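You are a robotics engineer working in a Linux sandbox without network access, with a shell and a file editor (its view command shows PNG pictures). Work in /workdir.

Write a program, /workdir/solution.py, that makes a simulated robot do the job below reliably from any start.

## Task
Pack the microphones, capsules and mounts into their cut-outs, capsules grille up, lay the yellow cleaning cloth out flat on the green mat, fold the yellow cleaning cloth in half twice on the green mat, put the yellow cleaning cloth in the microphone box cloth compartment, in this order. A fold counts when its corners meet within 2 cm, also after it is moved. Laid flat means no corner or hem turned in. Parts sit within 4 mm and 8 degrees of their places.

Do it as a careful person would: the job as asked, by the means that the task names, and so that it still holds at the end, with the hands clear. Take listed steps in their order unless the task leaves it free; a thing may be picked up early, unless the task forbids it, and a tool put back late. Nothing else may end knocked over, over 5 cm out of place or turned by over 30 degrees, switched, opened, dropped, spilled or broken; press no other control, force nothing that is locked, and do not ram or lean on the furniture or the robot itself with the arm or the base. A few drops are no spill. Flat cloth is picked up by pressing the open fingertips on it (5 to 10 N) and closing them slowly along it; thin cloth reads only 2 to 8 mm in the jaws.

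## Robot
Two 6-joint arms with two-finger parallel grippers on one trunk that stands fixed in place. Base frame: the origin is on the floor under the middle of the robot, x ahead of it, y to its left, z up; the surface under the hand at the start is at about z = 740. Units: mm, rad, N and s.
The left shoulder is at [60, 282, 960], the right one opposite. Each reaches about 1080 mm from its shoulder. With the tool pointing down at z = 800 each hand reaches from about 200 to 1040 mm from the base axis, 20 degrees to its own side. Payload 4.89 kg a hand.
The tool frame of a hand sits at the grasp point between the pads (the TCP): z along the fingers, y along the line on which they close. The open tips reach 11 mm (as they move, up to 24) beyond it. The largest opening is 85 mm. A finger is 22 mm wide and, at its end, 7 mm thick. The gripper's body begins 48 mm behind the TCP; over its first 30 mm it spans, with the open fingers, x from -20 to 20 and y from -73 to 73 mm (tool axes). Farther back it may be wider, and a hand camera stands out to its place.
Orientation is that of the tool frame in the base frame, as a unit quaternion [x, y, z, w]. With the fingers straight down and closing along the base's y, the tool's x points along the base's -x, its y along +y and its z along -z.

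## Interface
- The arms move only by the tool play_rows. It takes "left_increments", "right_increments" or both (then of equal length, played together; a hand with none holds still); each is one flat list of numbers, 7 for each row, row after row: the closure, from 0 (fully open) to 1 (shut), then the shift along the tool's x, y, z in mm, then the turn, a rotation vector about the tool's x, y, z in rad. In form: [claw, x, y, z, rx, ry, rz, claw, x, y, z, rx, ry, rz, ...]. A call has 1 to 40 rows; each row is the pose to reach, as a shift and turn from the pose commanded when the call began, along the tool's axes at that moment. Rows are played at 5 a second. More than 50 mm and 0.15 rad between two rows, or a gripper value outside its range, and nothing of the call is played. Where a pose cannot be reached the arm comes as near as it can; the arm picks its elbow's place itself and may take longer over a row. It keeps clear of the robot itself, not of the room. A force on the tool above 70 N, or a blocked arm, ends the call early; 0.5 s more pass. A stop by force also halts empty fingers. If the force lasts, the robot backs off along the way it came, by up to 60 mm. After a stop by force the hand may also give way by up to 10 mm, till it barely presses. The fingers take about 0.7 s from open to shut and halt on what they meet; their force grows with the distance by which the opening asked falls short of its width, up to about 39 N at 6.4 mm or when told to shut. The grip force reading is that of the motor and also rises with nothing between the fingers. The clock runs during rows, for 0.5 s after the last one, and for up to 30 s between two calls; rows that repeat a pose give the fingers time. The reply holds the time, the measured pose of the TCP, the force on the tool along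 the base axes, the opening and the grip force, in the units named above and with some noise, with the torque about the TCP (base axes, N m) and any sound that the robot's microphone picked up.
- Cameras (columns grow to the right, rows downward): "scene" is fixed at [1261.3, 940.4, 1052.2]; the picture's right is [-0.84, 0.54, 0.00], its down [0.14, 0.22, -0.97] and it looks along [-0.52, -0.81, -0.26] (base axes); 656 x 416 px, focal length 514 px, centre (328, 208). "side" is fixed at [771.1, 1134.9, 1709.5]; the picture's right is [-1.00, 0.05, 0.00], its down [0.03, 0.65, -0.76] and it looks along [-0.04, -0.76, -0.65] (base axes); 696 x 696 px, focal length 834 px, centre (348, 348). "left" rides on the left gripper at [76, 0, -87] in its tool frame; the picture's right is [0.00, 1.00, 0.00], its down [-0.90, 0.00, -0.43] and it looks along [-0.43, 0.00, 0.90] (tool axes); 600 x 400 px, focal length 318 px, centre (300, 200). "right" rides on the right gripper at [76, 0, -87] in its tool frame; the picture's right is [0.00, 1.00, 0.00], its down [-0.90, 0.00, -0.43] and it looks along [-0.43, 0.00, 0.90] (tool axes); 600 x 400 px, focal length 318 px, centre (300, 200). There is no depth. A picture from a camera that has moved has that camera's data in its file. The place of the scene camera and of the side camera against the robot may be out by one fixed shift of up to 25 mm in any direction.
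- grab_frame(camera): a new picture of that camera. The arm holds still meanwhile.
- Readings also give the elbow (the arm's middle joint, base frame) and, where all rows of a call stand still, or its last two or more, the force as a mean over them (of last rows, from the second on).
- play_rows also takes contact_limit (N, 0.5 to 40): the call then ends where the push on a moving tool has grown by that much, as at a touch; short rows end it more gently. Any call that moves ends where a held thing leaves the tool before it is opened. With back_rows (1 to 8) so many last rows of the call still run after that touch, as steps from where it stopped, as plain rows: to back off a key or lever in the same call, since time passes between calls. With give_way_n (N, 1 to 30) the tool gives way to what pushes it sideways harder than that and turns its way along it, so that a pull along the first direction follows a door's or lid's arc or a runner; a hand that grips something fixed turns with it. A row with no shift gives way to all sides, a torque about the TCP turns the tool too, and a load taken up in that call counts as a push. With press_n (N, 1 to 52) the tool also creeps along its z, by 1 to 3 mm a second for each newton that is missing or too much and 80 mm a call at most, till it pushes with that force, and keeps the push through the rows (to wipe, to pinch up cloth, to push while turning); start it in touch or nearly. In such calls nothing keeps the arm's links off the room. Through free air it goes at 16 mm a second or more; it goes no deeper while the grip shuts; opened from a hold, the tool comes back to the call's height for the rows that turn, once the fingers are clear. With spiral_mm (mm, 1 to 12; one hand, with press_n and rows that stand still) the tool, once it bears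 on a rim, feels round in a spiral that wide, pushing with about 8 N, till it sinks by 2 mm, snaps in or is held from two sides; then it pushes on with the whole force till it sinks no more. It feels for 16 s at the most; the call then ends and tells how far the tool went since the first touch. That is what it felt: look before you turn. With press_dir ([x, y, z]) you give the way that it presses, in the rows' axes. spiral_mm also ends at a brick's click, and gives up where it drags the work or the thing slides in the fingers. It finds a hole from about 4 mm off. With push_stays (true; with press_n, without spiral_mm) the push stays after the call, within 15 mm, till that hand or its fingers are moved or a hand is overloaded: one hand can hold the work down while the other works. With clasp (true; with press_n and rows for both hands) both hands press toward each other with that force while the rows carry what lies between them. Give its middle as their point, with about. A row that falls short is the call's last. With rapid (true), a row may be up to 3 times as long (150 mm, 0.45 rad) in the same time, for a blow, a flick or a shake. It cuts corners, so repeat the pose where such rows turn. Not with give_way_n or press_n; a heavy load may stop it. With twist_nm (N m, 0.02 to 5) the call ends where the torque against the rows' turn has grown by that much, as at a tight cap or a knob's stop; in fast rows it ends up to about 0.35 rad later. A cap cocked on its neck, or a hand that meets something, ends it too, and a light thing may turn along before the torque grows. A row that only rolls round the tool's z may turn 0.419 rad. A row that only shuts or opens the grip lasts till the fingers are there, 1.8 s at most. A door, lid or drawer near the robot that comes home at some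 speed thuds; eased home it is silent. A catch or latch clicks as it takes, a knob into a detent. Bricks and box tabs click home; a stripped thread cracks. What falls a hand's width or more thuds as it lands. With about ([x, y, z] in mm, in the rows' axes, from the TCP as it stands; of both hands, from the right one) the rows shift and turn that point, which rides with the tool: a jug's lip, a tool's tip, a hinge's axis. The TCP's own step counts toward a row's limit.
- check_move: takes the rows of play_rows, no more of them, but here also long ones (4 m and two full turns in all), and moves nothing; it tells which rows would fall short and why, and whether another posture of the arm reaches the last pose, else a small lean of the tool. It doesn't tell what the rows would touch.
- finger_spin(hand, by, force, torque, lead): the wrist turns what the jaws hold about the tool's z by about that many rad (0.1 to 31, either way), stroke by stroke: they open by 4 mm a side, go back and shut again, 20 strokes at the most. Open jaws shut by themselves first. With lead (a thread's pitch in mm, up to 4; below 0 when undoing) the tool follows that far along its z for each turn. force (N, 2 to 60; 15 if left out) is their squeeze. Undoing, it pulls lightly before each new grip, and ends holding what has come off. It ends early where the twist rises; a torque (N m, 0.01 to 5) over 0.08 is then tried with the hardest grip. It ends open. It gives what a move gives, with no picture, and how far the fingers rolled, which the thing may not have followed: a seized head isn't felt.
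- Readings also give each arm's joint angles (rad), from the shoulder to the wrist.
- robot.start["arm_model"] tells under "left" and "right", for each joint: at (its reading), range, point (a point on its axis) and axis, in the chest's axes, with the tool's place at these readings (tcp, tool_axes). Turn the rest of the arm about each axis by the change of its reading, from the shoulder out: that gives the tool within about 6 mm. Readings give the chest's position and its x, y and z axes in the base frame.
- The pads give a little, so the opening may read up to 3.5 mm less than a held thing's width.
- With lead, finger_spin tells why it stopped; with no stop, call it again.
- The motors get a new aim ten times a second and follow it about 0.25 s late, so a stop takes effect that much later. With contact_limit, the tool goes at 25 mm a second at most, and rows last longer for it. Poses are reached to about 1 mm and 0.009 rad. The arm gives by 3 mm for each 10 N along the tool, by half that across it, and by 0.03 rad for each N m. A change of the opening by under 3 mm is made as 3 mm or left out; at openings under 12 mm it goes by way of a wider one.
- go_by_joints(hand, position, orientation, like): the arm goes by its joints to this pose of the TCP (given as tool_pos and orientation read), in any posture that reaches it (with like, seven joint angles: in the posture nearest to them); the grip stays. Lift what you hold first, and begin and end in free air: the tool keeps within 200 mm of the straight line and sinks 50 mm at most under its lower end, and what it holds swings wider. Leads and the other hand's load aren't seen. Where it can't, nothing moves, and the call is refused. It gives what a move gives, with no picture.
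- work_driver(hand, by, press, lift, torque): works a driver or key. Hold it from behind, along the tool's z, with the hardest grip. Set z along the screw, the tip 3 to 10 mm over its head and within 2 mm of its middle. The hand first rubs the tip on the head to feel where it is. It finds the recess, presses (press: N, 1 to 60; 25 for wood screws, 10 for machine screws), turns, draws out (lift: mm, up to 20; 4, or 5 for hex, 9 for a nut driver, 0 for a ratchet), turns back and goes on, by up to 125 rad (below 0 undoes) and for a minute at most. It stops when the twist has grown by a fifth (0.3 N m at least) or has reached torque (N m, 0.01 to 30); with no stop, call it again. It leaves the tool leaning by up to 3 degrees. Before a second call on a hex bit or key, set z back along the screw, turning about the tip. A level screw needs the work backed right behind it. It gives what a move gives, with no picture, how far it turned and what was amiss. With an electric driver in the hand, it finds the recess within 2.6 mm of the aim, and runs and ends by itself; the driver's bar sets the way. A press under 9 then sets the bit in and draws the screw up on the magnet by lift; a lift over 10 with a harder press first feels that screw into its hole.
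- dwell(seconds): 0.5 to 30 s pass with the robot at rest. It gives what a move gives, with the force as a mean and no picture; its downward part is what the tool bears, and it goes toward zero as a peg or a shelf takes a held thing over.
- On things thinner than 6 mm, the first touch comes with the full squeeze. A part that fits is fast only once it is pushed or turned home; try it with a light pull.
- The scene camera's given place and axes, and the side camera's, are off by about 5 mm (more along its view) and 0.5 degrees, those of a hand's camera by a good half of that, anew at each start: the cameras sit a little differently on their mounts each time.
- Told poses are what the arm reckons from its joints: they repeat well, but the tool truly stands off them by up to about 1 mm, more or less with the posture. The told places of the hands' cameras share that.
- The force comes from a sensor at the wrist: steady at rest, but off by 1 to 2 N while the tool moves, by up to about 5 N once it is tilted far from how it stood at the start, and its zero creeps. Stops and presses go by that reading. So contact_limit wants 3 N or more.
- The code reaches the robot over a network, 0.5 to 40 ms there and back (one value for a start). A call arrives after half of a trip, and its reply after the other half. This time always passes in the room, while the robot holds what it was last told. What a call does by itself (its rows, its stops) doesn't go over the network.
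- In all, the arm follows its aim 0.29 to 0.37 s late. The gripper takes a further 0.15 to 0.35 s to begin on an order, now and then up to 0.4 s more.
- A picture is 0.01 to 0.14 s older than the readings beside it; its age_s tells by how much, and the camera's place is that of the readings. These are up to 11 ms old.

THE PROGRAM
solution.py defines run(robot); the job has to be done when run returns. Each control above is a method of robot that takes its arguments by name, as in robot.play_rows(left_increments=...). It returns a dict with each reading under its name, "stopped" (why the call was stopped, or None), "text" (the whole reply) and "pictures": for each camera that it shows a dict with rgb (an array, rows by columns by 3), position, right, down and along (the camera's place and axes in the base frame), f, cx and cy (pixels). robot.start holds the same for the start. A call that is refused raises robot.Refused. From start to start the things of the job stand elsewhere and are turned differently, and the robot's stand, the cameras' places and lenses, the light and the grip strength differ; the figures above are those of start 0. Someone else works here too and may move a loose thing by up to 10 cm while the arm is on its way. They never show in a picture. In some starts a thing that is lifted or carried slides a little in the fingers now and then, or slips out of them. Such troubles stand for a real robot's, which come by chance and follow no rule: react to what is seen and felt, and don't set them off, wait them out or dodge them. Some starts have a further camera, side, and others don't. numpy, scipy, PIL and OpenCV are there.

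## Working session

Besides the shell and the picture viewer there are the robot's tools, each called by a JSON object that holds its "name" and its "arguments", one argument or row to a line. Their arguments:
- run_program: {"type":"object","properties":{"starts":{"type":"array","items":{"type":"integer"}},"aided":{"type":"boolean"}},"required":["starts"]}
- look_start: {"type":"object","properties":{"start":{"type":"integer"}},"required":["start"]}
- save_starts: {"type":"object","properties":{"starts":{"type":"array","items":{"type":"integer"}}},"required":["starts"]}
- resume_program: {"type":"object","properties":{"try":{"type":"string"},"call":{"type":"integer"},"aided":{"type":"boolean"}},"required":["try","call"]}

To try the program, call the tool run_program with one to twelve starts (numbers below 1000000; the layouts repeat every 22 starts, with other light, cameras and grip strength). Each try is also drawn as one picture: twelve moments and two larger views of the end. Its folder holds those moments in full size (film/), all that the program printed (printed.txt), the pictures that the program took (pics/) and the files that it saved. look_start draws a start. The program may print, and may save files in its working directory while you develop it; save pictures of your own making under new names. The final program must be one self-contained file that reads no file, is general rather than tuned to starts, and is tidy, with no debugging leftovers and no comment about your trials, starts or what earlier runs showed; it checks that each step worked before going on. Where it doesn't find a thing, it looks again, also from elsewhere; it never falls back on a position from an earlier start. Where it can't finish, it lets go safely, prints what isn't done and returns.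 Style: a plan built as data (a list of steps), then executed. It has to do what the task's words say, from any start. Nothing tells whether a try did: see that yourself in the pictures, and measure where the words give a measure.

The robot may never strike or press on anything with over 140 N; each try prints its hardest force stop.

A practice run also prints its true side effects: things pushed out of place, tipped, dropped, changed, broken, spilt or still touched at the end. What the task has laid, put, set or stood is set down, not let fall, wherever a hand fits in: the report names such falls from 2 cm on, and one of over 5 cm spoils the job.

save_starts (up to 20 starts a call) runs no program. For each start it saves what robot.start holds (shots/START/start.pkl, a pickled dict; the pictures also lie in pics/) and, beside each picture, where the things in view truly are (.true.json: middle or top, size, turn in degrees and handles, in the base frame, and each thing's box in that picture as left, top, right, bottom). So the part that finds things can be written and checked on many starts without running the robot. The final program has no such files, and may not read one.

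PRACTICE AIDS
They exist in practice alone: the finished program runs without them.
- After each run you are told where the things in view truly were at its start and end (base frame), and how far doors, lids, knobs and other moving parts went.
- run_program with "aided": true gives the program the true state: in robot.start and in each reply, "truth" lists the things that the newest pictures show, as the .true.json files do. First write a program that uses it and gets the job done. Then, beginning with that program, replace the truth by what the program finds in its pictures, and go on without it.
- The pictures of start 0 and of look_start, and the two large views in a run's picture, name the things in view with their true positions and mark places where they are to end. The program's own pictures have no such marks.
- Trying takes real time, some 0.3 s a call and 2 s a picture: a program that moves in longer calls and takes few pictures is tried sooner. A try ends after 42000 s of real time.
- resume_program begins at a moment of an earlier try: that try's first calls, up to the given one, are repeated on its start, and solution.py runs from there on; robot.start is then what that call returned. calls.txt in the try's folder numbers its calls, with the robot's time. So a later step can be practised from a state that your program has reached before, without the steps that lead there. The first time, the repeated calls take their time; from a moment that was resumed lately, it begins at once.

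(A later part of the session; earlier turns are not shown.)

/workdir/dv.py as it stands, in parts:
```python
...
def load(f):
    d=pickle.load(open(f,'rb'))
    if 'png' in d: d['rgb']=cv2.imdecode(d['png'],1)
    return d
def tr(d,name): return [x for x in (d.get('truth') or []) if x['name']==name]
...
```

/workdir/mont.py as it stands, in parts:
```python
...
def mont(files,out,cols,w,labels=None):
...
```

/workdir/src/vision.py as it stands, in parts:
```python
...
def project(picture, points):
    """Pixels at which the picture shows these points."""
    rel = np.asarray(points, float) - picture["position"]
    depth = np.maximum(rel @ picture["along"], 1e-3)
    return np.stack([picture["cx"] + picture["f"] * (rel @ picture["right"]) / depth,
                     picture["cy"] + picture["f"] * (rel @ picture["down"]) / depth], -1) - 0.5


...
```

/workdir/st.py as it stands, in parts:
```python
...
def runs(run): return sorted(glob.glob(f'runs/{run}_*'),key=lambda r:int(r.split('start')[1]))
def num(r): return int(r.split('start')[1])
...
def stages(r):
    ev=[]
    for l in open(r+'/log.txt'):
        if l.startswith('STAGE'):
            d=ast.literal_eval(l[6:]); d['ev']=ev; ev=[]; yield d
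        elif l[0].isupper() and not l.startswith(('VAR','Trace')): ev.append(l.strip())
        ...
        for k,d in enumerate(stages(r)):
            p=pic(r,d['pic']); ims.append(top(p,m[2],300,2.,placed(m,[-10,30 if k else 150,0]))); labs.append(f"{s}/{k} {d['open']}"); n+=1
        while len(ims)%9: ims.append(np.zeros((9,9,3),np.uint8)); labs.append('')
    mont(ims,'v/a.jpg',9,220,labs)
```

{"name": "run_program", "arguments": {
  "starts": [0,1,2,3,7,9,11,14,15,17,19,20],
  "aided": true
}}

```text
start 0: the program ran to its end; ended at 540 s after 265 calls; force stops 0; side effects: none; picture: runs/018_start0/film.png
truly, at the start (base frame, mm): microphone box middle [550.0, 83.0, 754.0], turned -49.0 degrees; pencil microphone middle [579.0, 141.0, 758.0], turned 45.0 degrees; microphone capsule middle [644.0, 61.0, 762.0], turned 131.0 degrees; swivel mount middle [520.0, 130.0, 764.0], turned 37.0 degrees; pencil microphone middle [625.0, 171.0, 758.0], turned 38.0 degrees; microphone capsule middle [688.0, 99.0, 762.0], turned 131.0 degrees; swivel mount middle [575.0, 65.0, 764.0], turned 44.0 degrees; yellow cleaning cloth middle [1033.0, 566.0, 756.0], its own corners [[1016.0, 436.0, 741.0], [1052.0, 541.0, 742.0], [1080.0, 676.0, 742.0], [947.0, 553.0, 742.0]], 31% lying open; green mat top [845.0, 279.0, 740.0], turned -135.0 degrees; microphone box cloth compartment top [598.0, 124.0, 748.0], turned -49.0 degrees; blue jack lead middle [543.0, -260.0, 743.0]; red jack lead middle [592.0, -210.0, 743.0]; blue jack plug middle [637.0, -329.0, 747.0], turned -135.0 degrees; blue jack plug middle [612.0, -354.0, 747.0], turned -135.0 degrees; red jack plug middle [661.0, -305.0, 747.0], turned -135.0 degrees; red jack plug middle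 [687.0, -279.0, 747.0], turned -135.0 degrees
truly, at the end (base frame, mm): microphone box middle [507.0, 20.0, 754.0], turned -49.0 degrees; pencil microphone middle [379.0, -29.0, 759.0], turned -140.0 degrees; microphone capsule middle [439.0, -98.0, 762.0], turned 102.0 degrees; swivel mount middle [511.0, -96.0, 764.0], turned -49.0 degrees; pencil microphone middle [418.0, 4.0, 758.0], turned 40.0 degrees; microphone capsule middle [478.0, -67.0, 762.0], turned 131.0 degrees; swivel mount middle [466.0, -136.0, 764.0], turned -49.0 degrees; yellow cleaning cloth middle [783.0, 176.0, 750.0], its own corners [[816.0, 84.0, 743.0], [805.0, 175.0, 741.0], [635.0, 247.0, 750.0], [814.0, 100.0, 759.0]], 25% lying open; green mat top [845.0, 279.0, 740.0], turned -135.0 degrees; microphone box cloth compartment top [554.0, 61.0, 748.0], turned -49.0 degrees; blue jack lead middle [543.0, -260.0, 743.0]; blue jack plug middle [612.0, -354.0, 747.0], turned -135.0 degrees; blue jack plug middle [637.0, -329.0, 747.0], turned -135.0 degrees; red jack lead middle [592.0, -210.0, 743.0]; red jack plug middle [661.0, -305.0, 747.0], turned -135.0 degrees; red jack plug middle [687.0, -279.0, 747.0], turned -135.0 degrees
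not flat

start 1: the program ran to its end; ended at 419 s after 213 calls; force stops 0; side effects: none; picture: runs/018_start1/film.png
truly, at the start (base frame, mm): microphone box middle [725.0, 58.0, 754.0], turned -124.0 degrees; pencil microphone middle [788.0, 46.0, 758.0], turned -30.0 degrees; microphone capsule middle [730.0, -39.0, 762.0], turned 56.0 degrees; swivel mount middle [762.0, 100.0, 764.0], turned -38.0 degrees; pencil microphone middle [830.0, 9.0, 758.0], turned -37.0 degrees; microphone capsule middle [778.0, -71.0, 762.0], turned 56.0 degrees; swivel mount middle [715.0, 29.0, 764.0], turned -31.0 degrees; yellow cleaning cloth middle [1033.0, 603.0, 757.0], its own corners [[1017.0, 489.0, 741.0], [1040.0, 585.0, 740.0], [1072.0, 719.0, 743.0], [953.0, 560.0, 742.0]], 29% lying open; green mat top [845.0, 350.0, 740.0], turned -135.0 degrees; microphone box cloth compartment top [777.0, 23.0, 748.0], turned -124.0 degrees; red jack plug middle [661.0, -234.0, 747.0], turned -135.0 degrees; blue jack plug middle [637.0, -258.0, 747.0], turned -135.0 degrees; red jack plug middle [687.0, -209.0, 747.0], turned -135.0 degrees; blue jack plug middle [612.0, -284.0, 747.0], turned -135.0 degrees; red jack lead middle [592.0, -140.0, 743.0]; blue jack lead middle [543.0, -189.0, 743.0]
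truly, at the end (base frame, mm): microphone box middle [724.0, 57.0, 754.0], turned -124.0 degrees; pencil microphone middle [643.0, 167.0, 759.0], turned -34.0 degrees; microphone capsule middle [591.0, 91.0, 762.0], turned 54.0 degrees; swivel mount middle [612.0, 22.0, 764.0], turned -125.0 degrees; pencil microphone middle [684.0, 139.0, 759.0], turned -34.0 degrees; microphone capsule middle [632.0, 62.0, 762.0], turned 53.0 degrees; swivel mount middle [562.0, 56.0, 764.0], turned -125.0 degrees; yellow cleaning cloth middle [801.0, 7.0, 760.0], its own corners [[885.0, 62.0, 753.0], [852.0, 40.0, 750.0], [823.0, 90.0, 749.0], [824.0, 22.0, 749.0]], 23% lying open; green mat top [845.0, 350.0, 740.0], turned -135.0 degrees; microphone box cloth compartment top [776.0, 22.0, 748.0], turned -124.0 degrees; red jack lead middle [592.0, -140.0, 743.0]; blue jack plug middle [612.0, -284.0, 747.0], turned -135.0 degrees; blue jack lead middle [543.0, -189.0, 743.0]; red jack plug middle [687.0, -209.0, 747.0], turned -135.0 degrees; blue jack plug middle [637.0, -258.0, 747.0], turned -135.0 degrees; red jack plug middle [661.0, -234.0, 747.0], turned -135.0 degrees
True 73.0

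start 2: the program ran to its end; ended at 576 s after 246 calls; force stops 0; side effects: none; picture: runs/018_start2/film.png
truly, at the start (base frame, mm): microphone box middle [745.0, 128.0, 754.0], turned -112.0 degrees; pencil microphone middle [810.0, 128.0, 758.0], turned -18.0 degrees; microphone capsule middle [769.0, 34.0, 762.0], turned 68.0 degrees; swivel mount middle [773.0, 176.0, 764.0], turned -26.0 degrees; pencil microphone middle [858.0, 101.0, 758.0], turned -25.0 degrees; microphone capsule middle [823.0, 12.0, 762.0], turned 68.0 degrees; swivel mount middle [741.0, 97.0, 764.0], turned -19.0 degrees; yellow cleaning cloth middle [1011.0, 600.0, 756.0], its own corners [[995.0, 486.0, 741.0], [1006.0, 575.0, 741.0], [1025.0, 709.0, 745.0], [958.0, 554.0, 741.0]], 27% lying open; green mat top [845.0, 350.0, 740.0], turned -135.0 degrees; microphone box cloth compartment top [803.0, 104.0, 748.0], turned -112.0 degrees; blue jack plug middle [637.0, -258.0, 747.0], turned -135.0 degrees; blue jack plug middle [612.0, -284.0, 747.0], turned -135.0 degrees; red jack plug middle [661.0, -234.0, 747.0], turned -135.0 degrees; red jack plug middle [687.0, -209.0, 747.0], turned -135.0 degrees; blue jack lead middle [543.0, -189.0, 743.0]; red jack lead middle [592.0, -140.0, 743.0]
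truly, at the end (base frame, mm): microphone box middle [672.0, 14.0, 754.0], turned -132.0 degrees; pencil microphone middle [607.0, 134.0, 758.0], turned -42.0 degrees; microphone capsule middle [546.0, 66.0, 762.0], turned 43.0 degrees; swivel mount middle [556.0, -6.0, 764.0], turned -132.0 degrees; pencil microphone middle [643.0, 99.0, 758.0], turned -43.0 degrees; microphone capsule middle [583.0, 32.0, 762.0], turned 45.0 degrees; swivel mount middle [512.0, 35.0, 764.0], turned -132.0 degrees; yellow cleaning cloth middle [729.0, 217.0, 752.0], its own corners [[751.0, 245.0, 741.0], [776.0, 168.0, 774.0], [642.0, 364.0, 766.0], [801.0, 206.0, 741.0]], 26% lying open; green mat top [845.0, 350.0, 740.0], turned -135.0 degrees; microphone box cloth compartment top [720.0, -28.0, 748.0], turned -132.0 degrees; blue jack plug middle [612.0, -284.0, 747.0], turned -135.0 degrees; blue jack lead middle [543.0, -189.0, 743.0]; blue jack plug middle [637.0, -258.0, 747.0], turned -135.0 degrees; red jack plug middle [661.0, -234.0, 747.0], turned -135.0 degrees; red jack lead middle [592.0, -140.0, 743.0]
not flat

start 3: the program ran to its end; ended at 526 s after 245 calls; force stops 0; side effects: none; picture: runs/018_start3/film.png
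truly, at the start (base frame, mm): microphone box middle [755.0, 47.0, 754.0], turned -127.0 degrees; pencil microphone middle [818.0, 31.0, 758.0], turned -33.0 degrees; microphone capsule middle [754.0, -51.0, 762.0], turned 53.0 degrees; swivel mount middle [794.0, 86.0, 764.0], turned -41.0 degrees; pencil microphone middle [857.0, -8.0, 758.0], turned -40.0 degrees; microphone capsule middle [801.0, -85.0, 762.0], turned 53.0 degrees; swivel mount middle [743.0, 18.0, 764.0], turned -34.0 degrees; yellow cleaning cloth middle [1059.0, 530.0, 758.0], its own corners [[1027.0, 411.0, 742.0], [1051.0, 503.0, 741.0], [1094.0, 639.0, 742.0], [991.0, 487.0, 741.0]], 28% lying open; green mat top [845.0, 350.0, 740.0], turned -135.0 degrees; microphone box cloth compartment top [805.0, 9.0, 748.0], turned -127.0 degrees; blue jack plug middle [612.0, -284.0, 747.0], turned -135.0 degrees; blue jack plug middle [637.0, -258.0, 747.0], turned -135.0 degrees; red jack plug middle [661.0, -234.0, 747.0], turned -135.0 degrees; red jack plug middle [687.0, -209.0, 747.0], turned -135.0 degrees; blue jack lead middle [543.0, -189.0, 743.0]; red jack lead middle [592.0, -140.0, 743.0]
truly, at the end (base frame, mm): microphone box middle [754.0, 47.0, 754.0], turned -127.0 degrees; pencil microphone middle [678.0, 158.0, 758.0], turned 143.0 degrees; microphone capsule middle [624.0, 85.0, 762.0], turned 54.0 degrees; swivel mount middle [642.0, 17.0, 764.0], turned -127.0 degrees; pencil microphone middle [717.0, 129.0, 758.0], turned 143.0 degrees; microphone capsule middle [663.0, 56.0, 762.0], turned 49.0 degrees; swivel mount middle [594.0, 53.0, 764.0], turned -127.0 degrees; yellow cleaning cloth middle [803.0, -27.0, 759.0], its own corners [[901.0, 16.0, 757.0], [893.0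, 32.0, 759.0], [893.0, -19.0, 749.0], [788.0, -115.0, 760.0]], 29% lying open; green mat top [845.0, 350.0, 740.0], turned -135.0 degrees; microphone box cloth compartment top [805.0, 9.0, 748.0], turned -127.0 degrees; blue jack plug middle [612.0, -284.0, 747.0], turned -135.0 degrees; red jack lead middle [592.0, -140.0, 743.0]; blue jack lead middle [543.0, -189.0, 743.0]; red jack plug middle [687.0, -209.0, 747.0], turned -135.0 degrees; blue jack plug middle [637.0, -258.0, 747.0], turned -135.0 degrees; red jack plug middle [661.0, -234.0, 747.0], turned -135.0 degrees
True 180.0

start 7: the program ran to its end; ended at 208 s after 128 calls; force stops 0; side effects: none; picture: runs/018_start7/film.png
truly, at the start (base frame, mm): microphone box middle [682.0, 124.0, 754.0], turned 166.0 degrees; pencil microphone middle [692.0, 59.0, 758.0], turned -100.0 degrees; microphone capsule middle [593.0, 86.0, 762.0], turned -14.0 degrees; swivel mount middle [734.0, 103.0, 764.0], turned -108.0 degrees; pencil microphone middle [672.0, 8.0, 758.0], turned -107.0 degrees; microphone capsule middle [579.0, 30.0, 762.0], turned -14.0 degrees; swivel mount middle [651.0, 123.0, 764.0], turned -101.0 degrees; yellow cleaning cloth middle [990.0, 506.0, 758.0], its own corners [[968.0, 396.0, 741.0], [997.0, 490.0, 741.0], [990.0, 632.0, 741.0], [924.0, 453.0, 743.0]], 28% lying open; green mat top [845.0, 279.0, 740.0], turned -135.0 degrees; microphone box cloth compartment top [667.0, 62.0, 748.0], turned 166.0 degrees; blue jack plug middle [637.0, -329.0, 747.0], turned -135.0 degrees; red jack plug middle [661.0, -305.0, 747.0], turned -135.0 degrees; blue jack plug middle [612.0, -354.0, 747.0], turned -135.0 degrees; red jack plug middle [687.0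, -279.0, 747.0], turned -135.0 degrees; blue jack lead middle [543.0, -260.0, 743.0]; red jack lead middle [592.0, -211.0, 743.0]
truly, at the end (base frame, mm): microphone box middle [682.0, 124.0, 754.0], turned 166.0 degrees; pencil microphone middle [757.0, 236.0, 759.0], turned 76.0 degrees; microphone capsule middle [669.0, 260.0, 762.0], turned 13.0 degrees; swivel mount middle [612.0, 217.0, 764.0], turned -14.0 degrees; pencil microphone middle [745.0, 189.0, 758.0], turned -104.0 degrees; microphone capsule middle [656.0, 211.0, 762.0], turned 15.0 degrees; swivel mount middle [626.0, 275.0, 764.0], turned -13.0 degrees; yellow cleaning cloth middle [990.0, 506.0, 758.0], its own corners [[968.0, 396.0, 741.0], [997.0, 490.0, 741.0], [990.0, 632.0, 741.0], [924.0, 453.0, 743.0]], 28% lying open; green mat top [845.0, 279.0, 740.0], turned -135.0 degrees; microphone box cloth compartment top [667.0, 62.0, 748.0], turned 166.0 degrees; blue jack lead middle [543.0, -260.0, 743.0]; blue jack plug middle [612.0, -354.0, 747.0], turned -135.0 degrees; blue jack plug middle [637.0, -329.0, 747.0], turned -135.0 degrees; red jack lead middle [592.0, -211.0, 743.0]; red jack plug middle [661.0, -305.0, 747.0], turned -135.0 degrees; red jack plug middle [687.0, -279.0, 747.0], turned -135.0 degrees
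EXC Halt('the mat is not to be seen')

start 9: the program ran to its end; ended at 522 s after 230 calls; force stops 0; side effects: none; picture: runs/018_start9/film.png
truly, at the start (base frame, mm): microphone box middle [711.0, 95.0, 754.0], turned -84.0 degrees; pencil microphone middle [768.0, 126.0, 758.0], turned 10.0 degrees; microphone capsule middle [778.0, 24.0, 762.0], turned 96.0 degrees; swivel mount middle [713.0, 150.0, 764.0], turned 2.0 degrees; pencil microphone middle [824.0, 125.0, 758.0], turned 3.0 degrees; microphone capsule middle [835.0, 30.0, 762.0], turned 96.0 degrees; swivel mount middle [723.0, 66.0, 764.0], turned 9.0 degrees; yellow cleaning cloth middle [1052.0, 570.0, 757.0], its own corners [[1026.0, 456.0, 741.0], [1041.0, 556.0, 741.0], [1075.0, 698.0, 743.0], [984.0, 510.0, 741.0]], 28% lying open; green mat top [845.0, 350.0, 740.0], turned -135.0 degrees; microphone box cloth compartment top [774.0, 102.0, 748.0], turned -84.0 degrees; blue jack plug middle [612.0, -284.0, 747.0], turned -135.0 degrees; blue jack plug middle [637.0, -258.0, 747.0], turned -135.0 degrees; blue jack lead middle [543.0, -189.0, 743.0]; red jack plug middle [661.0, -234.0, 747.0], turned -135.0 degrees; red jack lead middle [592.0, -140.0, 743.0]; red jack plug middle [687.0, -209.0, 747.0], turned -135.0 degrees
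truly, at the end (base frame, mm): microphone box middle [617.0, 63.0, 754.0], turned -134.0 degrees; pencil microphone middle [556.0, 183.0, 759.0], turned 136.0 degrees; microphone capsule middle [492.0, 118.0, 762.0], turned 42.0 degrees; swivel mount middle [500.0, 47.0, 764.0], turned -133.0 degrees; pencil microphone middle [591.0, 149.0, 758.0], turned -44.0 degrees; microphone capsule middle [528.0, 83.0, 762.0], turned 43.0 degrees; swivel mount middle [457.0, 89.0, 764.0], turned -134.0 degrees; yellow cleaning cloth middle [763.0, 416.0, 747.0], its own corners [[955.0, 404.0, 749.0], [794.0, 529.0, 741.0], [635.0, 309.0, 746.0], [812.0, 433.0, 755.0]], 37% lying open; green mat top [845.0, 350.0, 740.0], turned -135.0 degrees; microphone box cloth compartment top [663.0, 20.0, 748.0], turned -134.0 degrees; blue jack plug middle [612.0, -284.0, 747.0], turned -135.0 degrees; blue jack lead middle [543.0, -189.0, 743.0]; blue jack plug middle [637.0, -258.0, 747.0], turned -135.0 degrees; red jack plug middle [661.0, -234.0, 747.0], turned -135.0 degrees; red jack lead middle [592.0, -140.0, 743.0]
not flat

start 11: the program ran to its end; ended at 662 s after 305 calls; force stops 0; side effects: none; picture: runs/018_start11/film.png
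truly, at the start (base frame, mm): microphone box middle [742.0, 89.0, 754.0], turned 92.0 degrees; pencil microphone middle [683.0, 62.0, 758.0], turned -174.0 degrees; microphone capsule middle [682.0, 165.0, 762.0], turned -88.0 degrees; swivel mount middle [736.0, 34.0, 764.0], turned 178.0 degrees; pencil microphone middle [628.0, 68.0, 758.0], turned 179.0 degrees; microphone capsule middle [624.0, 163.0, 762.0], turned -88.0 degrees; swivel mount middle [733.0, 119.0, 764.0], turned -175.0 degrees; yellow cleaning cloth middle [1020.0, 593.0, 758.0], its own corners [[1004.0, 479.0, 741.0], [1013.0, 571.0, 741.0], [1046.0, 690.0, 745.0], [975.0, 542.0, 753.0]], 24% lying open; green mat top [845.0, 350.0, 740.0], turned -135.0 degrees; microphone box cloth compartment top [679.0, 87.0, 748.0], turned 92.0 degrees; blue jack lead middle [543.0, -189.0, 743.0]; red jack lead middle [592.0, -140.0, 743.0]; blue jack plug middle [637.0, -258.0, 747.0], turned -135.0 degrees; red jack plug middle [661.0, -234.0, 747.0], turned -135.0 degrees; blue jack plug middle [612.0, -284.0, 747.0], turned -135.0 degrees; red jack plug middle [687.0, -209.0, 747.0], turned -135.0 degrees
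truly, at the end (base frame, mm): microphone box middle [741.0, 89.0, 754.0], turned 92.0 degrees; pencil microphone middle [869.0, 46.0, 759.0], turned 2.0 degrees; microphone capsule middle [868.0, 138.0, 762.0], turned -93.0 degrees; swivel mount middle [811.0, 181.0, 764.0], turned -89.0 degrees; pencil microphone middle [819.0, 45.0, 758.0], turned -179.0 degrees; microphone capsule middle [818.0, 136.0, 762.0], turned -91.0 degrees; swivel mount middle [871.0, 183.0, 764.0], turned -88.0 degrees; yellow cleaning cloth middle [707.0, 69.0, 760.0], its own corners [[740.0, 181.0, 749.0], [712.0, 52.0, 748.0], [734.0, 11.0, 749.0], [741.0, 183.0, 752.0]], 27% lying open; green mat top [845.0, 350.0, 740.0], turned -135.0 degrees; microphone box cloth compartment top [678.0, 87.0, 748.0], turned 92.0 degrees; blue jack plug middle [612.0, -284.0, 747.0], turned -135.0 degrees; blue jack lead middle [543.0, -189.0, 743.0]; blue jack plug middle [637.0, -258.0, 747.0], turned -135.0 degrees; red jack lead middle [592.0, -140.0, 743.0]; red jack plug middle [687.0, -209.0, 747.0], turned -135.0 degrees; red jack plug middle [661.0, -234.0, 747.0], turned -135.0 degrees
True 171.0

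start 14: the program ran to its end; ended at 528 s after 243 calls; force stops 1, the hardest at 80 N; side effects: none; picture: runs/018_start14/film.png
truly, at the start (base frame, mm): microphone box middle [689.0, 93.0, 754.0], turned 164.0 degrees; pencil microphone middle [697.0, 29.0, 758.0], turned -102.0 degrees; microphone capsule middle [599.0, 58.0, 762.0], turned -16.0 degrees; swivel mount middle [740.0, 71.0, 764.0], turned -110.0 degrees; pencil microphone middle [676.0, -22.0, 758.0], turned -109.0 degrees; microphone capsule middle [583.0, 2.0, 762.0], turned -16.0 degrees; swivel mount middle [658.0, 94.0, 764.0], turned -103.0 degrees; yellow cleaning cloth middle [1041.0, 549.0, 761.0], its own corners [[1015.0, 438.0, 741.0], [1036.0, 535.0, 741.0], [1056.0, 679.0, 742.0], [1008.0, 466.0, 779.0]], 20% lying open; green mat top [845.0, 279.0, 740.0], turned -135.0 degrees; microphone box cloth compartment top [672.0, 33.0, 748.0], turned 164.0 degrees; blue jack lead middle [543.0, -260.0, 743.0]; red jack lead middle [592.0, -211.0, 743.0]; blue jack plug middle [637.0, -329.0, 747.0], turned -135.0 degrees; red jack plug middle [661.0, -305.0, 747.0], turned -135.0 degrees; blue jack plug middle [612.0, -354.0, 747.0], turned -135.0 degrees; red jack plug middle [687.0, -279.0, 747.0], turned -135.0 degrees
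truly, at the end (base frame, mm): microphone box middle [610.0, 14.0, 754.0], turned -137.0 degrees; pencil microphone middle [555.0, 139.0, 758.0], turned -47.0 degrees; microphone capsule middle [489.0, 76.0, 762.0], turned 71.0 degrees; swivel mount middle [494.0, 5.0, 764.0], turned 43.0 degrees; pencil microphone middle [589.0, 102.0, 759.0], turned -47.0 degrees; microphone capsule middle [524.0, 39.0, 762.0], turned 71.0 degrees; swivel mount middle [453.0, 49.0, 764.0], turned 43.0 degrees; yellow cleaning cloth middle [768.0, 253.0, 742.0], its own corners [[772.0, 44.0, 741.0], [821.0, 258.0, 741.0], [770.0, 459.0, 747.0], [585.0, 253.0, 750.0]], 88% lying open; green mat top [845.0, 279.0, 740.0], turned -135.0 degrees; microphone box cloth compartment top [653.0, -32.0, 748.0], turned -137.0 degrees; blue jack lead middle [543.0, -260.0, 743.0]; blue jack plug middle [612.0, -354.0, 747.0], turned -135.0 degrees; blue jack plug middle [637.0, -329.0, 747.0], turned -135.0 degrees; red jack lead middle [592.0, -211.0, 743.0]; red jack plug middle [661.0, -305.0, 747.0], turned -135.0 degrees; red jack plug middle [687.0, -279.0, 747.0], turned -135.0 degrees
not flat

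start 15: the program ran to its end; ended at 514 s after 250 calls; force stops 0; side effects: none; picture: runs/018_start15/film.png
truly, at the start (base frame, mm): microphone box middle [493.0, -83.0, 754.0], turned 63.0 degrees; pencil microphone middle [428.0, -78.0, 758.0], turned 157.0 degrees; microphone capsule middle [478.0, 13.0, 762.0], turned -117.0 degrees; swivel mount middle [461.0, -128.0, 764.0], turned 149.0 degrees; pencil microphone middle [383.0, -46.0, 758.0], turned 150.0 degrees; microphone capsule middle [426.0, 40.0, 762.0], turned -117.0 degrees; swivel mount middle [500.0, -53.0, 764.0], turned 156.0 degrees; yellow cleaning cloth middle [385.0, 493.0, 759.0], its own corners [[451.0, 400.0, 741.0], [401.0, 479.0, 740.0], [359.0, 604.0, 744.0], [359.0, 414.0, 743.0]], 26% lying open; green mat top [400.0, 195.0, 740.0], turned -90.0 degrees; microphone box cloth compartment top [437.0, -54.0, 748.0], turned 63.0 degrees; red jack lead middle [568.0, -330.0, 743.0]; red jack plug middle [683.0, -312.0, 747.0], turned -90.0 degrees; red jack plug middle [683.0, -348.0, 747.0], turned -90.0 degrees; blue jack lead middle [568.0, -400.0, 743.0]; blue jack plug middle [683.0, -382.0, 747.0], turned -90.0 degrees; blue jack plug middle [683.0, -418.0, 747.0], turned -90.0 degrees
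truly, at the end (base frame, mm): microphone box middle [402.0, -172.0, 754.0], turned 93.0 degrees; pencil microphone middle [532.0, -209.0, 759.0], turned -177.0 degrees; microphone capsule middle [528.0, -119.0, 762.0], turned -84.0 degrees; swivel mount middle [471.0, -78.0, 764.0], turned -87.0 degrees; pencil microphone middle [484.0, -213.0, 759.0], turned -177.0 degrees; microphone capsule middle [478.0, -122.0, 762.0], turned -86.0 degrees; swivel mount middle [530.0, -74.0, 764.0], turned -88.0 degrees; yellow cleaning cloth middle [422.0, 152.0, 743.0], its own corners [[560.0, 241.0, 747.0], [352.0, 221.0, 741.0], [279.0, -2.0, 741.0], [572.0, 22.0, 741.0]], 82% lying open; green mat top [400.0, 195.0, 740.0], turned -90.0 degrees; microphone box cloth compartment top [340.0, -175.0, 748.0], turned 93.0 degrees; blue jack lead middle [568.0, -400.0, 743.0]; red jack lead middle [568.0, -330.0, 743.0]; blue jack plug middle [683.0, -382.0, 747.0], turned -90.0 degrees; red jack plug middle [683.0, -348.0, 747.0], turned -90.0 degrees; blue jack plug middle [683.0, -418.0, 747.0], turned -90.0 degrees; red jack plug middle [683.0, -312.0, 747.0], turned -90.0 degrees
not flat

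start 17: the program ran to its end; ended at 485 s after 230 calls; force stops 0; side effects: none; picture: runs/018_start17/film.png
truly, at the start (base frame, mm): microphone box middle [646.0, 187.0, 754.0], turned -50.0 degrees; pencil microphone middle [675.0, 245.0, 758.0], turned 44.0 degrees; microphone capsule middle [740.0, 165.0, 762.0], turned 130.0 degrees; swivel mount middle [616.0, 234.0, 764.0], turned 36.0 degrees; pencil microphone middle [722.0, 275.0, 758.0], turned 37.0 degrees; microphone capsule middle [785.0, 203.0, 762.0], turned 130.0 degrees; swivel mount middle [671.0, 169.0, 764.0], turned 43.0 degrees; yellow cleaning cloth middle [1027.0, 601.0, 758.0], its own corners [[1016.0, 486.0, 741.0], [1027.0, 575.0, 741.0], [1042.0, 712.0, 745.0], [973.0, 564.0, 741.0]], 27% lying open; green mat top [845.0, 279.0, 740.0], turned -135.0 degrees; microphone box cloth compartment top [694.0, 228.0, 748.0], turned -50.0 degrees; red jack plug middle [687.0, -279.0, 747.0], turned -135.0 degrees; red jack lead middle [592.0, -211.0, 743.0]; red jack plug middle [661.0, -305.0, 747.0], turned -135.0 degrees; blue jack plug middle [637.0, -329.0, 747.0], turned -135.0 degrees; blue jack lead middle [543.0, -260.0, 743.0]; blue jack plug middle [612.0, -354.0, 747.0], turned -135.0 degrees
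truly, at the end (base frame, mm): microphone box middle [506.0, 8.0, 754.0], turned -50.0 degrees; pencil microphone middle [378.0, -40.0, 759.0], turned 40.0 degrees; microphone capsule middle [437.0, -110.0, 762.0], turned 129.0 degrees; swivel mount middle [510.0, -108.0, 764.0], turned -50.0 degrees; pencil microphone middle [418.0, -7.0, 759.0], turned -140.0 degrees; microphone capsule middle [476.0, -78.0, 762.0], turned 127.0 degrees; swivel mount middle [463.0, -146.0, 764.0], turned -50.0 degrees; yellow cleaning cloth middle [757.0, 252.0, 744.0], its own corners [[724.0, 67.0, 741.0], [944.0, 236.0, 743.0], [771.0, 448.0, 741.0], [629.0, 277.0, 741.0]], 82% lying open; green mat top [845.0, 279.0, 740.0], turned -135.0 degrees; microphone box cloth compartment top [555.0, 49.0, 748.0], turned -50.0 degrees; blue jack lead middle [543.0, -260.0, 743.0]; blue jack plug middle [612.0, -354.0, 747.0], turned -135.0 degrees; blue jack plug middle [637.0, -329.0, 747.0], turned -135.0 degrees; red jack lead middle [592.0, -211.0, 743.0]; red jack plug middle [661.0, -305.0, 747.0], turned -135.0 degrees; red jack plug middle [687.0, -279.0, 747.0], turned -135.0 degrees
not flat

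start 19: the program ran to its end; ended at 795 s after 355 calls; force stops 0; side effects: none; picture: runs/018_start19/film.png
truly, at the start (base frame, mm): microphone box middle [715.0, 102.0, 754.0], turned 112.0 degrees; pencil microphone middle [669.0, 57.0, 758.0], turned -154.0 degrees; microphone capsule middle [633.0, 153.0, 762.0], turned -68.0 degrees; swivel mount middle [728.0, 48.0, 764.0], turned -162.0 degrees; pencil microphone middle [615.0, 43.0, 758.0], turned -161.0 degrees; microphone capsule middle [579.0, 132.0, 762.0], turned -68.0 degrees; swivel mount middle [697.0, 127.0, 764.0], turned -155.0 degrees; yellow cleaning cloth middle [1006.0, 617.0, 759.0], its own corners [[992.0, 506.0, 741.0], [1009.0, 606.0, 740.0], [1013.0, 722.0, 742.0], [986.0, 538.0, 763.0]], 25% lying open; green mat top [845.0, 350.0, 740.0], turned -135.0 degrees; microphone box cloth compartment top [657.0, 79.0, 748.0], turned 112.0 degrees; blue jack plug middle [637.0, -258.0, 747.0], turned -135.0 degrees; blue jack plug middle [612.0, -284.0, 747.0], turned -135.0 degrees; red jack plug middle [661.0, -234.0, 747.0], turned -135.0 degrees; red jack plug middle [687.0, -209.0, 747.0], turned -135.0 degrees; blue jack lead middle [543.0, -189.0, 743.0]; red jack lead middle [592.0, -140.0, 743.0]
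truly, at the end (base frame, mm): microphone box middle [716.0, 105.0, 754.0], turned 109.0 degrees; pencil microphone middle [851.0, 102.0, 759.0], turned 19.0 degrees; microphone capsule middle [821.0, 190.0, 762.0], turned -71.0 degrees; swivel mount middle [754.0, 215.0, 764.0], turned -71.0 degrees; pencil microphone middle [804.0, 86.0, 759.0], turned 19.0 degrees; microphone capsule middle [774.0, 174.0, 762.0], turned -70.0 degrees; swivel mount middle [811.0, 234.0, 764.0], turned -71.0 degrees; yellow cleaning cloth middle [702.0, 120.0, 763.0], its own corners [[677.0, 181.0, 749.0], [691.0, 205.0, 770.0], [762.0, 202.0, 775.0], [711.0, 157.0, 768.0]], 19% lying open; green mat top [845.0, 350.0, 740.0], turned -135.0 degrees; microphone box cloth compartment top [656.0, 84.0, 748.0], turned 109.0 degrees; blue jack plug middle [612.0, -284.0, 747.0], turned -135.0 degrees; blue jack lead middle [543.0, -189.0, 743.0]; red jack lead middle [592.0, -140.0, 743.0]; blue jack plug middle [637.0, -258.0, 747.0], turned -135.0 degrees; red jack plug middle [687.0, -209.0, 747.0], turned -135.0 degrees; red jack plug middle [661.0, -234.0, 747.0], turned -135.0 degrees
True 95.0
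EXC Halt('the box is not to be seen')

start 20: the program ran to its end; ended at 632 s after 316 calls; force stops 0; side effects: none; picture: runs/018_start20/film.png
truly, at the start (base frame, mm): microphone box middle [693.0, -89.0, 754.0], turned 36.0 degrees; pencil microphone middle [637.0, -56.0, 758.0], turned 130.0 degrees; microphone capsule middle [721.0, 4.0, 762.0], turned -144.0 degrees; swivel mount middle [644.0, -116.0, 764.0], turned 122.0 degrees; pencil microphone middle [610.0, -7.0, 758.0], turned 123.0 degrees; microphone capsule middle [687.0, 50.0, 762.0], turned -144.0 degrees; swivel mount middle [712.0, -65.0, 764.0], turned 129.0 degrees; yellow cleaning cloth middle [1010.0, 423.0, 759.0], its own corners [[996.0, 308.0, 741.0], [1008.0, 403.0, 741.0], [1040.0, 543.0, 742.0], [948.0, 371.0, 741.0]], 25% lying open; green mat top [845.0, 208.0, 740.0], turned -135.0 degrees; microphone box cloth compartment top [655.0, -39.0, 748.0], turned 36.0 degrees; blue jack lead middle [543.0, -331.0, 743.0]; red jack lead middle [592.0, -281.0, 743.0]; blue jack plug middle [612.0, -425.0, 747.0], turned -135.0 degrees; blue jack plug middle [637.0, -400.0, 747.0], turned -135.0 degrees; red jack plug middle [661.0, -376.0, 747.0], turned -135.0 degrees; red jack plug middle [686.0, -350.0, 747.0], turned -135.0 degrees
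truly, at the end (base frame, mm): microphone box middle [691.0, -90.0, 754.0], turned 37.0 degrees; pencil microphone middle [731.0, -219.0, 758.0], turned 126.0 degrees; microphone capsule middle [805.0, -166.0, 762.0], turned -145.0 degrees; swivel mount middle [808.0, -94.0, 764.0], turned 36.0 degrees; pencil microphone middle [702.0, -178.0, 759.0], turned 126.0 degrees; microphone capsule middle [775.0, -126.0, 762.0], turned -143.0 degrees; swivel mount middle [844.0, -143.0, 764.0], turned 37.0 degrees; yellow cleaning cloth middle [665.0, -49.0, 758.0], its own corners [[732.0, -98.0, 755.0], [740.0, -65.0, 754.0], [756.0, 9.0, 753.0], [759.0, -27.0, 749.0]], 25% lying open; green mat top [845.0, 208.0, 740.0], turned -135.0 degrees; microphone box cloth compartment top [653.0, -39.0, 748.0], turned 37.0 degrees; red jack lead middle [592.0, -281.0, 743.0]; red jack plug middle [686.0, -350.0, 747.0], turned -135.0 degrees; blue jack lead middle [543.0, -331.0, 743.0]; red jack plug middle [661.0, -376.0, 747.0], turned -135.0 degrees; blue jack plug middle [637.0, -400.0, 747.0], turned -135.0 degrees
True 110.0
```

```bash
cd /workdir; cat > t15.py <<'E'
# compact event table
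from st import *
for r in runs(sys.argv[1]):
    s=num(r)
    if len(sys.argv)>2 and str(s) not in sys.argv[2:]: continue
    out=[]
    for k,d in enumerate(stages(r)):
        e=''
        for l in d['ev']:
            w=l.split()
            if w[0]=='SPREAD': e+='S' if w[1]=='-1' else 'E'
            elif w[0]=='DRAW': e+='D'
            elif w[0]=='DRAPE': e+='F' if w[2]!='False' else 'f'
            elif w[0]=='PINCH': p=ast.literal_eval(l[l.index('{'):]); e+='('+' '.join(f"{h[0]}{v[0]:g}" for h,v in p.items())+')'
            elif w[0]=='LOST': e+='LOST'+l[l.rindex('['):].replace(' ','')
            elif w[0]=='WIDTH': e+='w'+w[1]+'!'*(w[2]!='True')
            elif w[0]=='SHAKE' and w[1]!='None': e+='shake!'
        out.append(f"{e}>{k}:{d['open']*100:.0f}")
    print(s,' '.join(out))
E
python t15.py 018; sed -i 's/while len(ims)%9/while len(ims)%12/; s/mont(ims,.v\/a.jpg.,9,220,labs)/mont(ims,"v\/a.jpg",12,166,labs)/; s/top(p,m\[2\],300,2.,placed(m,\[-10,30 if k else 150,0\]))/top(p,m[2],240,2.,placed(m,[-10,-30 if k else 200,0]) if d["name"]!="stowed" else None)/' st.py; python st.py 018
```

```text
0 >0:31 D(l1.5)>1:83 S(l0 r1.5)(l1.5)w224>2:96 E(l2 r0.8)w222>3:97 S(l2 r1.5)w227>4:94 E(l1.2 r2)w224>5:98 S(l0.8 r2)LOST[0.0,2.0]>6:34 E(l1.2 r2.5)LOST[1.2,2.5]>7:36 S(l2 r1.2)LOST[2.0,0.8]>8:25
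1 >0:29 D(l1.9)>1:67 S(l1.9 r1.6)w224>2:91 E(l1.9 r1.6)w202>3:98 F(l1.9 r1.9)>4:52 F(l1.9 r1.6)>5:35 F(l2.6)>6:23
2 >0:27 D(l2.3)>1:44 S(l2 r2.3)w234>2:62 E(l0 r1.6)(l2)w217>3:96 S(l0.8 r2)w236>4:97 E(l2 r1.6)w233>5:46 D(l2)>6:59 E(l0 r2)(l1.6)w208>7:87 S(l1.2 r2)w242!>8:26
3 >0:28 D(l3.1)>1:45 E(l1.7 r1.9)w234>2:71 S(l1.9 r0.7)w241!>3:95 S(l1.9 r1.7)w215>4:96 E(l0 r1.7)(l1.9)w217>5:97 F(l1.9 r1.9)>6:50 F(l1.9 r1.9)>7:33 F(l3.6 r3.1)>8:29
7 
9 >0:28 D(l3.7)>1:41 E(l2.1 r2.1)w242!>2:45 S(l2.1 r3.7)w202>3:67 E(l2.3 r3.2)w120LOST[2.1,0.0]>4:36 D(l2.1)>5:43 S(l2.1 r2.8)w185>6:47 S(l2.3 r7.6)w155>7:37 S(l3.2 r2.3)w199>8:37
11 >0:24 D(l3.2)>1:37 S(l0 r3.9)(l1.6)w190>2:72 E(l2.1 r2.1)w183>3:87 S(l1.2 r2.8)w245!>4:78 E(l0 r1.6)(l2.1)w198>5:93 S(l1.6 r2.8)w197>6:92 E(l2.1 r0.7)w233>7:99 S(l2.1 r1.6)w219>8:93 F(l2.1 r2.1)>9:50 F(l2.1 r2.1)>10:34 F(l2.3 r1.2)>11:27
14 >0:20 D(l1.9)>1:43 S(l1.9 r1.9)w151>2:67 E(l1.9 r2.5)>3:35 S(l1.9 r3.7)w143>4:59 E(l1.9 r1.6)w208>5:78 S(l2.5 r4)w153>6:74 S(l3.1 r2.5)w188>7:73 E(l1.9 r2.5)w140>8:88
15 >0:26 E(l2 r2.3)w242!>1:42 S(l2 r2)w207>2:73 S(l2 r2)w204>3:85 S(l2 r0)(r2)w222>4:93 E(l2 r2)w210>5:93 S(l2 r2.3)w184>6:91 E(l2 r0)(r2)w221>7:96 S(l1.6 r1.6)w198>8:82
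17 >0:27 D(l2.8)>1:41 E(l1.9 r1.9)w154>2:63 E(l2.5 r2.8)w172>3:74 S(l1.9 r1.6)w198>4:93 S(l1.9 r1.6)w212>5:89 S(l1.9 r1.9)w207>6:88 S(l1.6 r1.6)w221>7:85 S(l1.9 r1.9)w177>8:82
19 >0:25 D(l1.9)>1:34 S(l0 r2.4)(l1.9)w157>2:72 S(l1.7 r1.9)w202>3:93 S(l1.9 r1.7)w239>4:94 S(l1.7 r1.7)w225>5:88 E(l1.9 r1.7)w214>6:92 S(l1.9 r1.9)w198>7:90 E(l0 r1.9)(l1.7)w221>8:99 F(l1.9 r1.9)>9:51 F(l1.9 r1.7)>10:31 F(l8.4)>11:20
20 >0:25 D(l1.6)>1:41 E(l2 r1.6)w175>2:92 S(l2 r2)w198>3:95 E(l2 r2)w235>4:96 S(l2 r2.4)w193>5:93 S(l2 r2.4)w195>6:97 F(l2 r2)>7:49 F(l2 r2.4)>8:30 F(l4 r2.8)>9:25
```

View /workdir/v/a.jpg

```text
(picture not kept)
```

```bash
cd /workdir; cat > t16.py <<'E'
# raw pictures between two stages: t16.py RUN cols width s:k s:k ...  (pictures after stage k-1 up to stage k)
from st import *
ims=[];labs=[]
for a in sys.argv[4:]:
    s,k=map(int,a.split(':')); r=f'runs/{sys.argv[1]}_start{s}'; S=list(stages(r))
    for n in range(S[k-1]['pic']+1,S[k]['pic']+1):
        f=glob.glob(f'{r}/p{n:03d}_*.pkl')[0]; d=load(f); im=d['rgb']
        if 'scene' in f or 'side' in f:
            c=project(d,np.array(tr(d,'yellow cleaning cloth')[0]['own_corners'],float).mean(0)+[0,0,40]).astype(int); x,y=np.clip(c[0]-120,0,im.shape[1]-240),np.clip(c[1]-80,0,im.shape[0]-160)
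            im=cv2.resize(im[y:y+160,x:x+240],None,fx=2.5,fy=2.5,interpolation=cv2.INTER_CUBIC)
        ims.append(im); labs.append(f'{s}:{k} p{n}')
mont(ims,'v/a.jpg',int(sys.argv[2]),int(sys.argv[3]),labs)
E
python t16.py 018 4 450 1:5 3:7 19:10 20:8; for s in 1 3 19 20; do grep STAGE runs/018_start$s/log.txt | tail -4 | head -3 | sed 's/\.0\b//g; s/STAGE//; s/ //g' | cut -c1-260; done
```

```text
{'name':'look','pic':46,'t':313.1,'true':[[103,-203,1],[110,88,4],[-182,96,1],[-177,-197,2]],'open':0.98,'top':10,'area':1.017,'quad':[[-184,-198],[105,-201],[115,91],[-184,101]],'gaps':[6.3,0.2,2.3,6.1]}
{'name':'fold1','pic':49,'t':342.6,'true':[[128,-56,15],[-160,-53,8],[-169,-56,1],[126,-57,7]],'open':0.52,'top':15,'area':0.53,'quad':[[-168,-200],[132,-201],[135,-53],[-169,-49]],'gaps':[3.1,2,0.4,6.6]}
{'name':'fold2','pic':53,'t':372.2,'true':[[36,-52,1],[14,-86,1],[35,-203,1],[69,-185,26]],'open':0.35,'top':43,'area':0.373,'quad':[[-107,-222],[88,-263],[30,-52],[-124,-50]],'gaps':[12.2,38.9,-4.9,12]}
{'name':'look','pic':53,'t':409.8,'true':[[112,-198,3],[130,90,1],[-156,116,4],[-177,-168,2]],'open':0.97,'top':9,'area':1.022,'quad':[[-180,-175],[113,-205],[132,96],[-161,118]],'gaps':[7.9,4.2,7.5,4]}
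{'name':'fold1','pic':56,'t':438.8,'true':[[125,-51,8],[-164,-53,2],[-167,-55,1],[121,-53,1]],'open':0.5,'top':10,'area':0.532,'quad':[[-171,-200],[133,-199],[130,-48],[-168,-48]],'gaps':[2.5,1.9,3,5.2]}
{'name':'fold2','pic':60,'t':470.8,'true':[[52,-50,9],[55,-58,8],[55,-109,1],[60,-222,1]],'open':0.33,'top':44,'area':0.346,'quad':[[-85,-200],[76,-274],[67,-49],[-95,-51]],'gaps':[1.6,20.4,8.5,5.5]}
{'name':'look','pic':62,'t':563.4,'true':[[127,101,3],[-165,95,1],[-162,-190,1],[132,-184,5]],'open':0.99,'top':10,'area':1.024,'quad':[[-164,-194],[136,-186],[123,112],[-166,103]],'gaps':[5.3,2,5.6,6.5]}
{'name':'fold1','pic':65,'t':603.2,'true':[[-162,-52,5],[-159,-55,3],[130,-52,7],[129,-52,8]],'open':0.51,'top':9,'area':0.53,'quad':[[-171,-200],[134,-197],[134,-46],[-164,-51]],'gaps':[4.1,0.7,4.4,2]}
{'name':'fold2','pic':69,'t':639.8,'true':[[24,-72,1],[16,-141,2],[82,-136,12],[39,-61,5]],'open':0.31,'top':32,'area':0.314,'quad':[[-107,-205],[54,-227],[89,-64],[-106,-51]],'gaps':[4.2,7.1,37.7,4.6]}
{'name':'look','pic':68,'t':512.7,'true':[[-190,-183,1],[100,-195,1],[114,92,1],[-173,106,2]],'open':0.97,'top':9,'area':1.019,'quad':[[-189,-183],[104,-201],[118,99],[-173,112]],'gaps':[0.8,7.3,7.6,4.4]}
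{'name':'fold1','pic':71,'t':550,'true':[[129,-53,1],[124,-50,1],[-167,-53,3],[-163,-55,1]],'open':0.49,'top':14,'area':0.529,'quad':[[-172,-198],[129,-197],[128,-46],[-174,-48]],'gaps':[1.8,-1,5.3,6.7]}
{'name':'fold2','pic':75,'t':583.5,'true':[[70,-118,4],[47,-85,5],[42,-61,1],[64,-97,2]],'open':0.3,'top':29,'area':0.305,'quad':[[-109,-201],[34,-234],[75,-66],[-100,-44]],'gaps':[3.1,4.1,24.5,9.2]}
```

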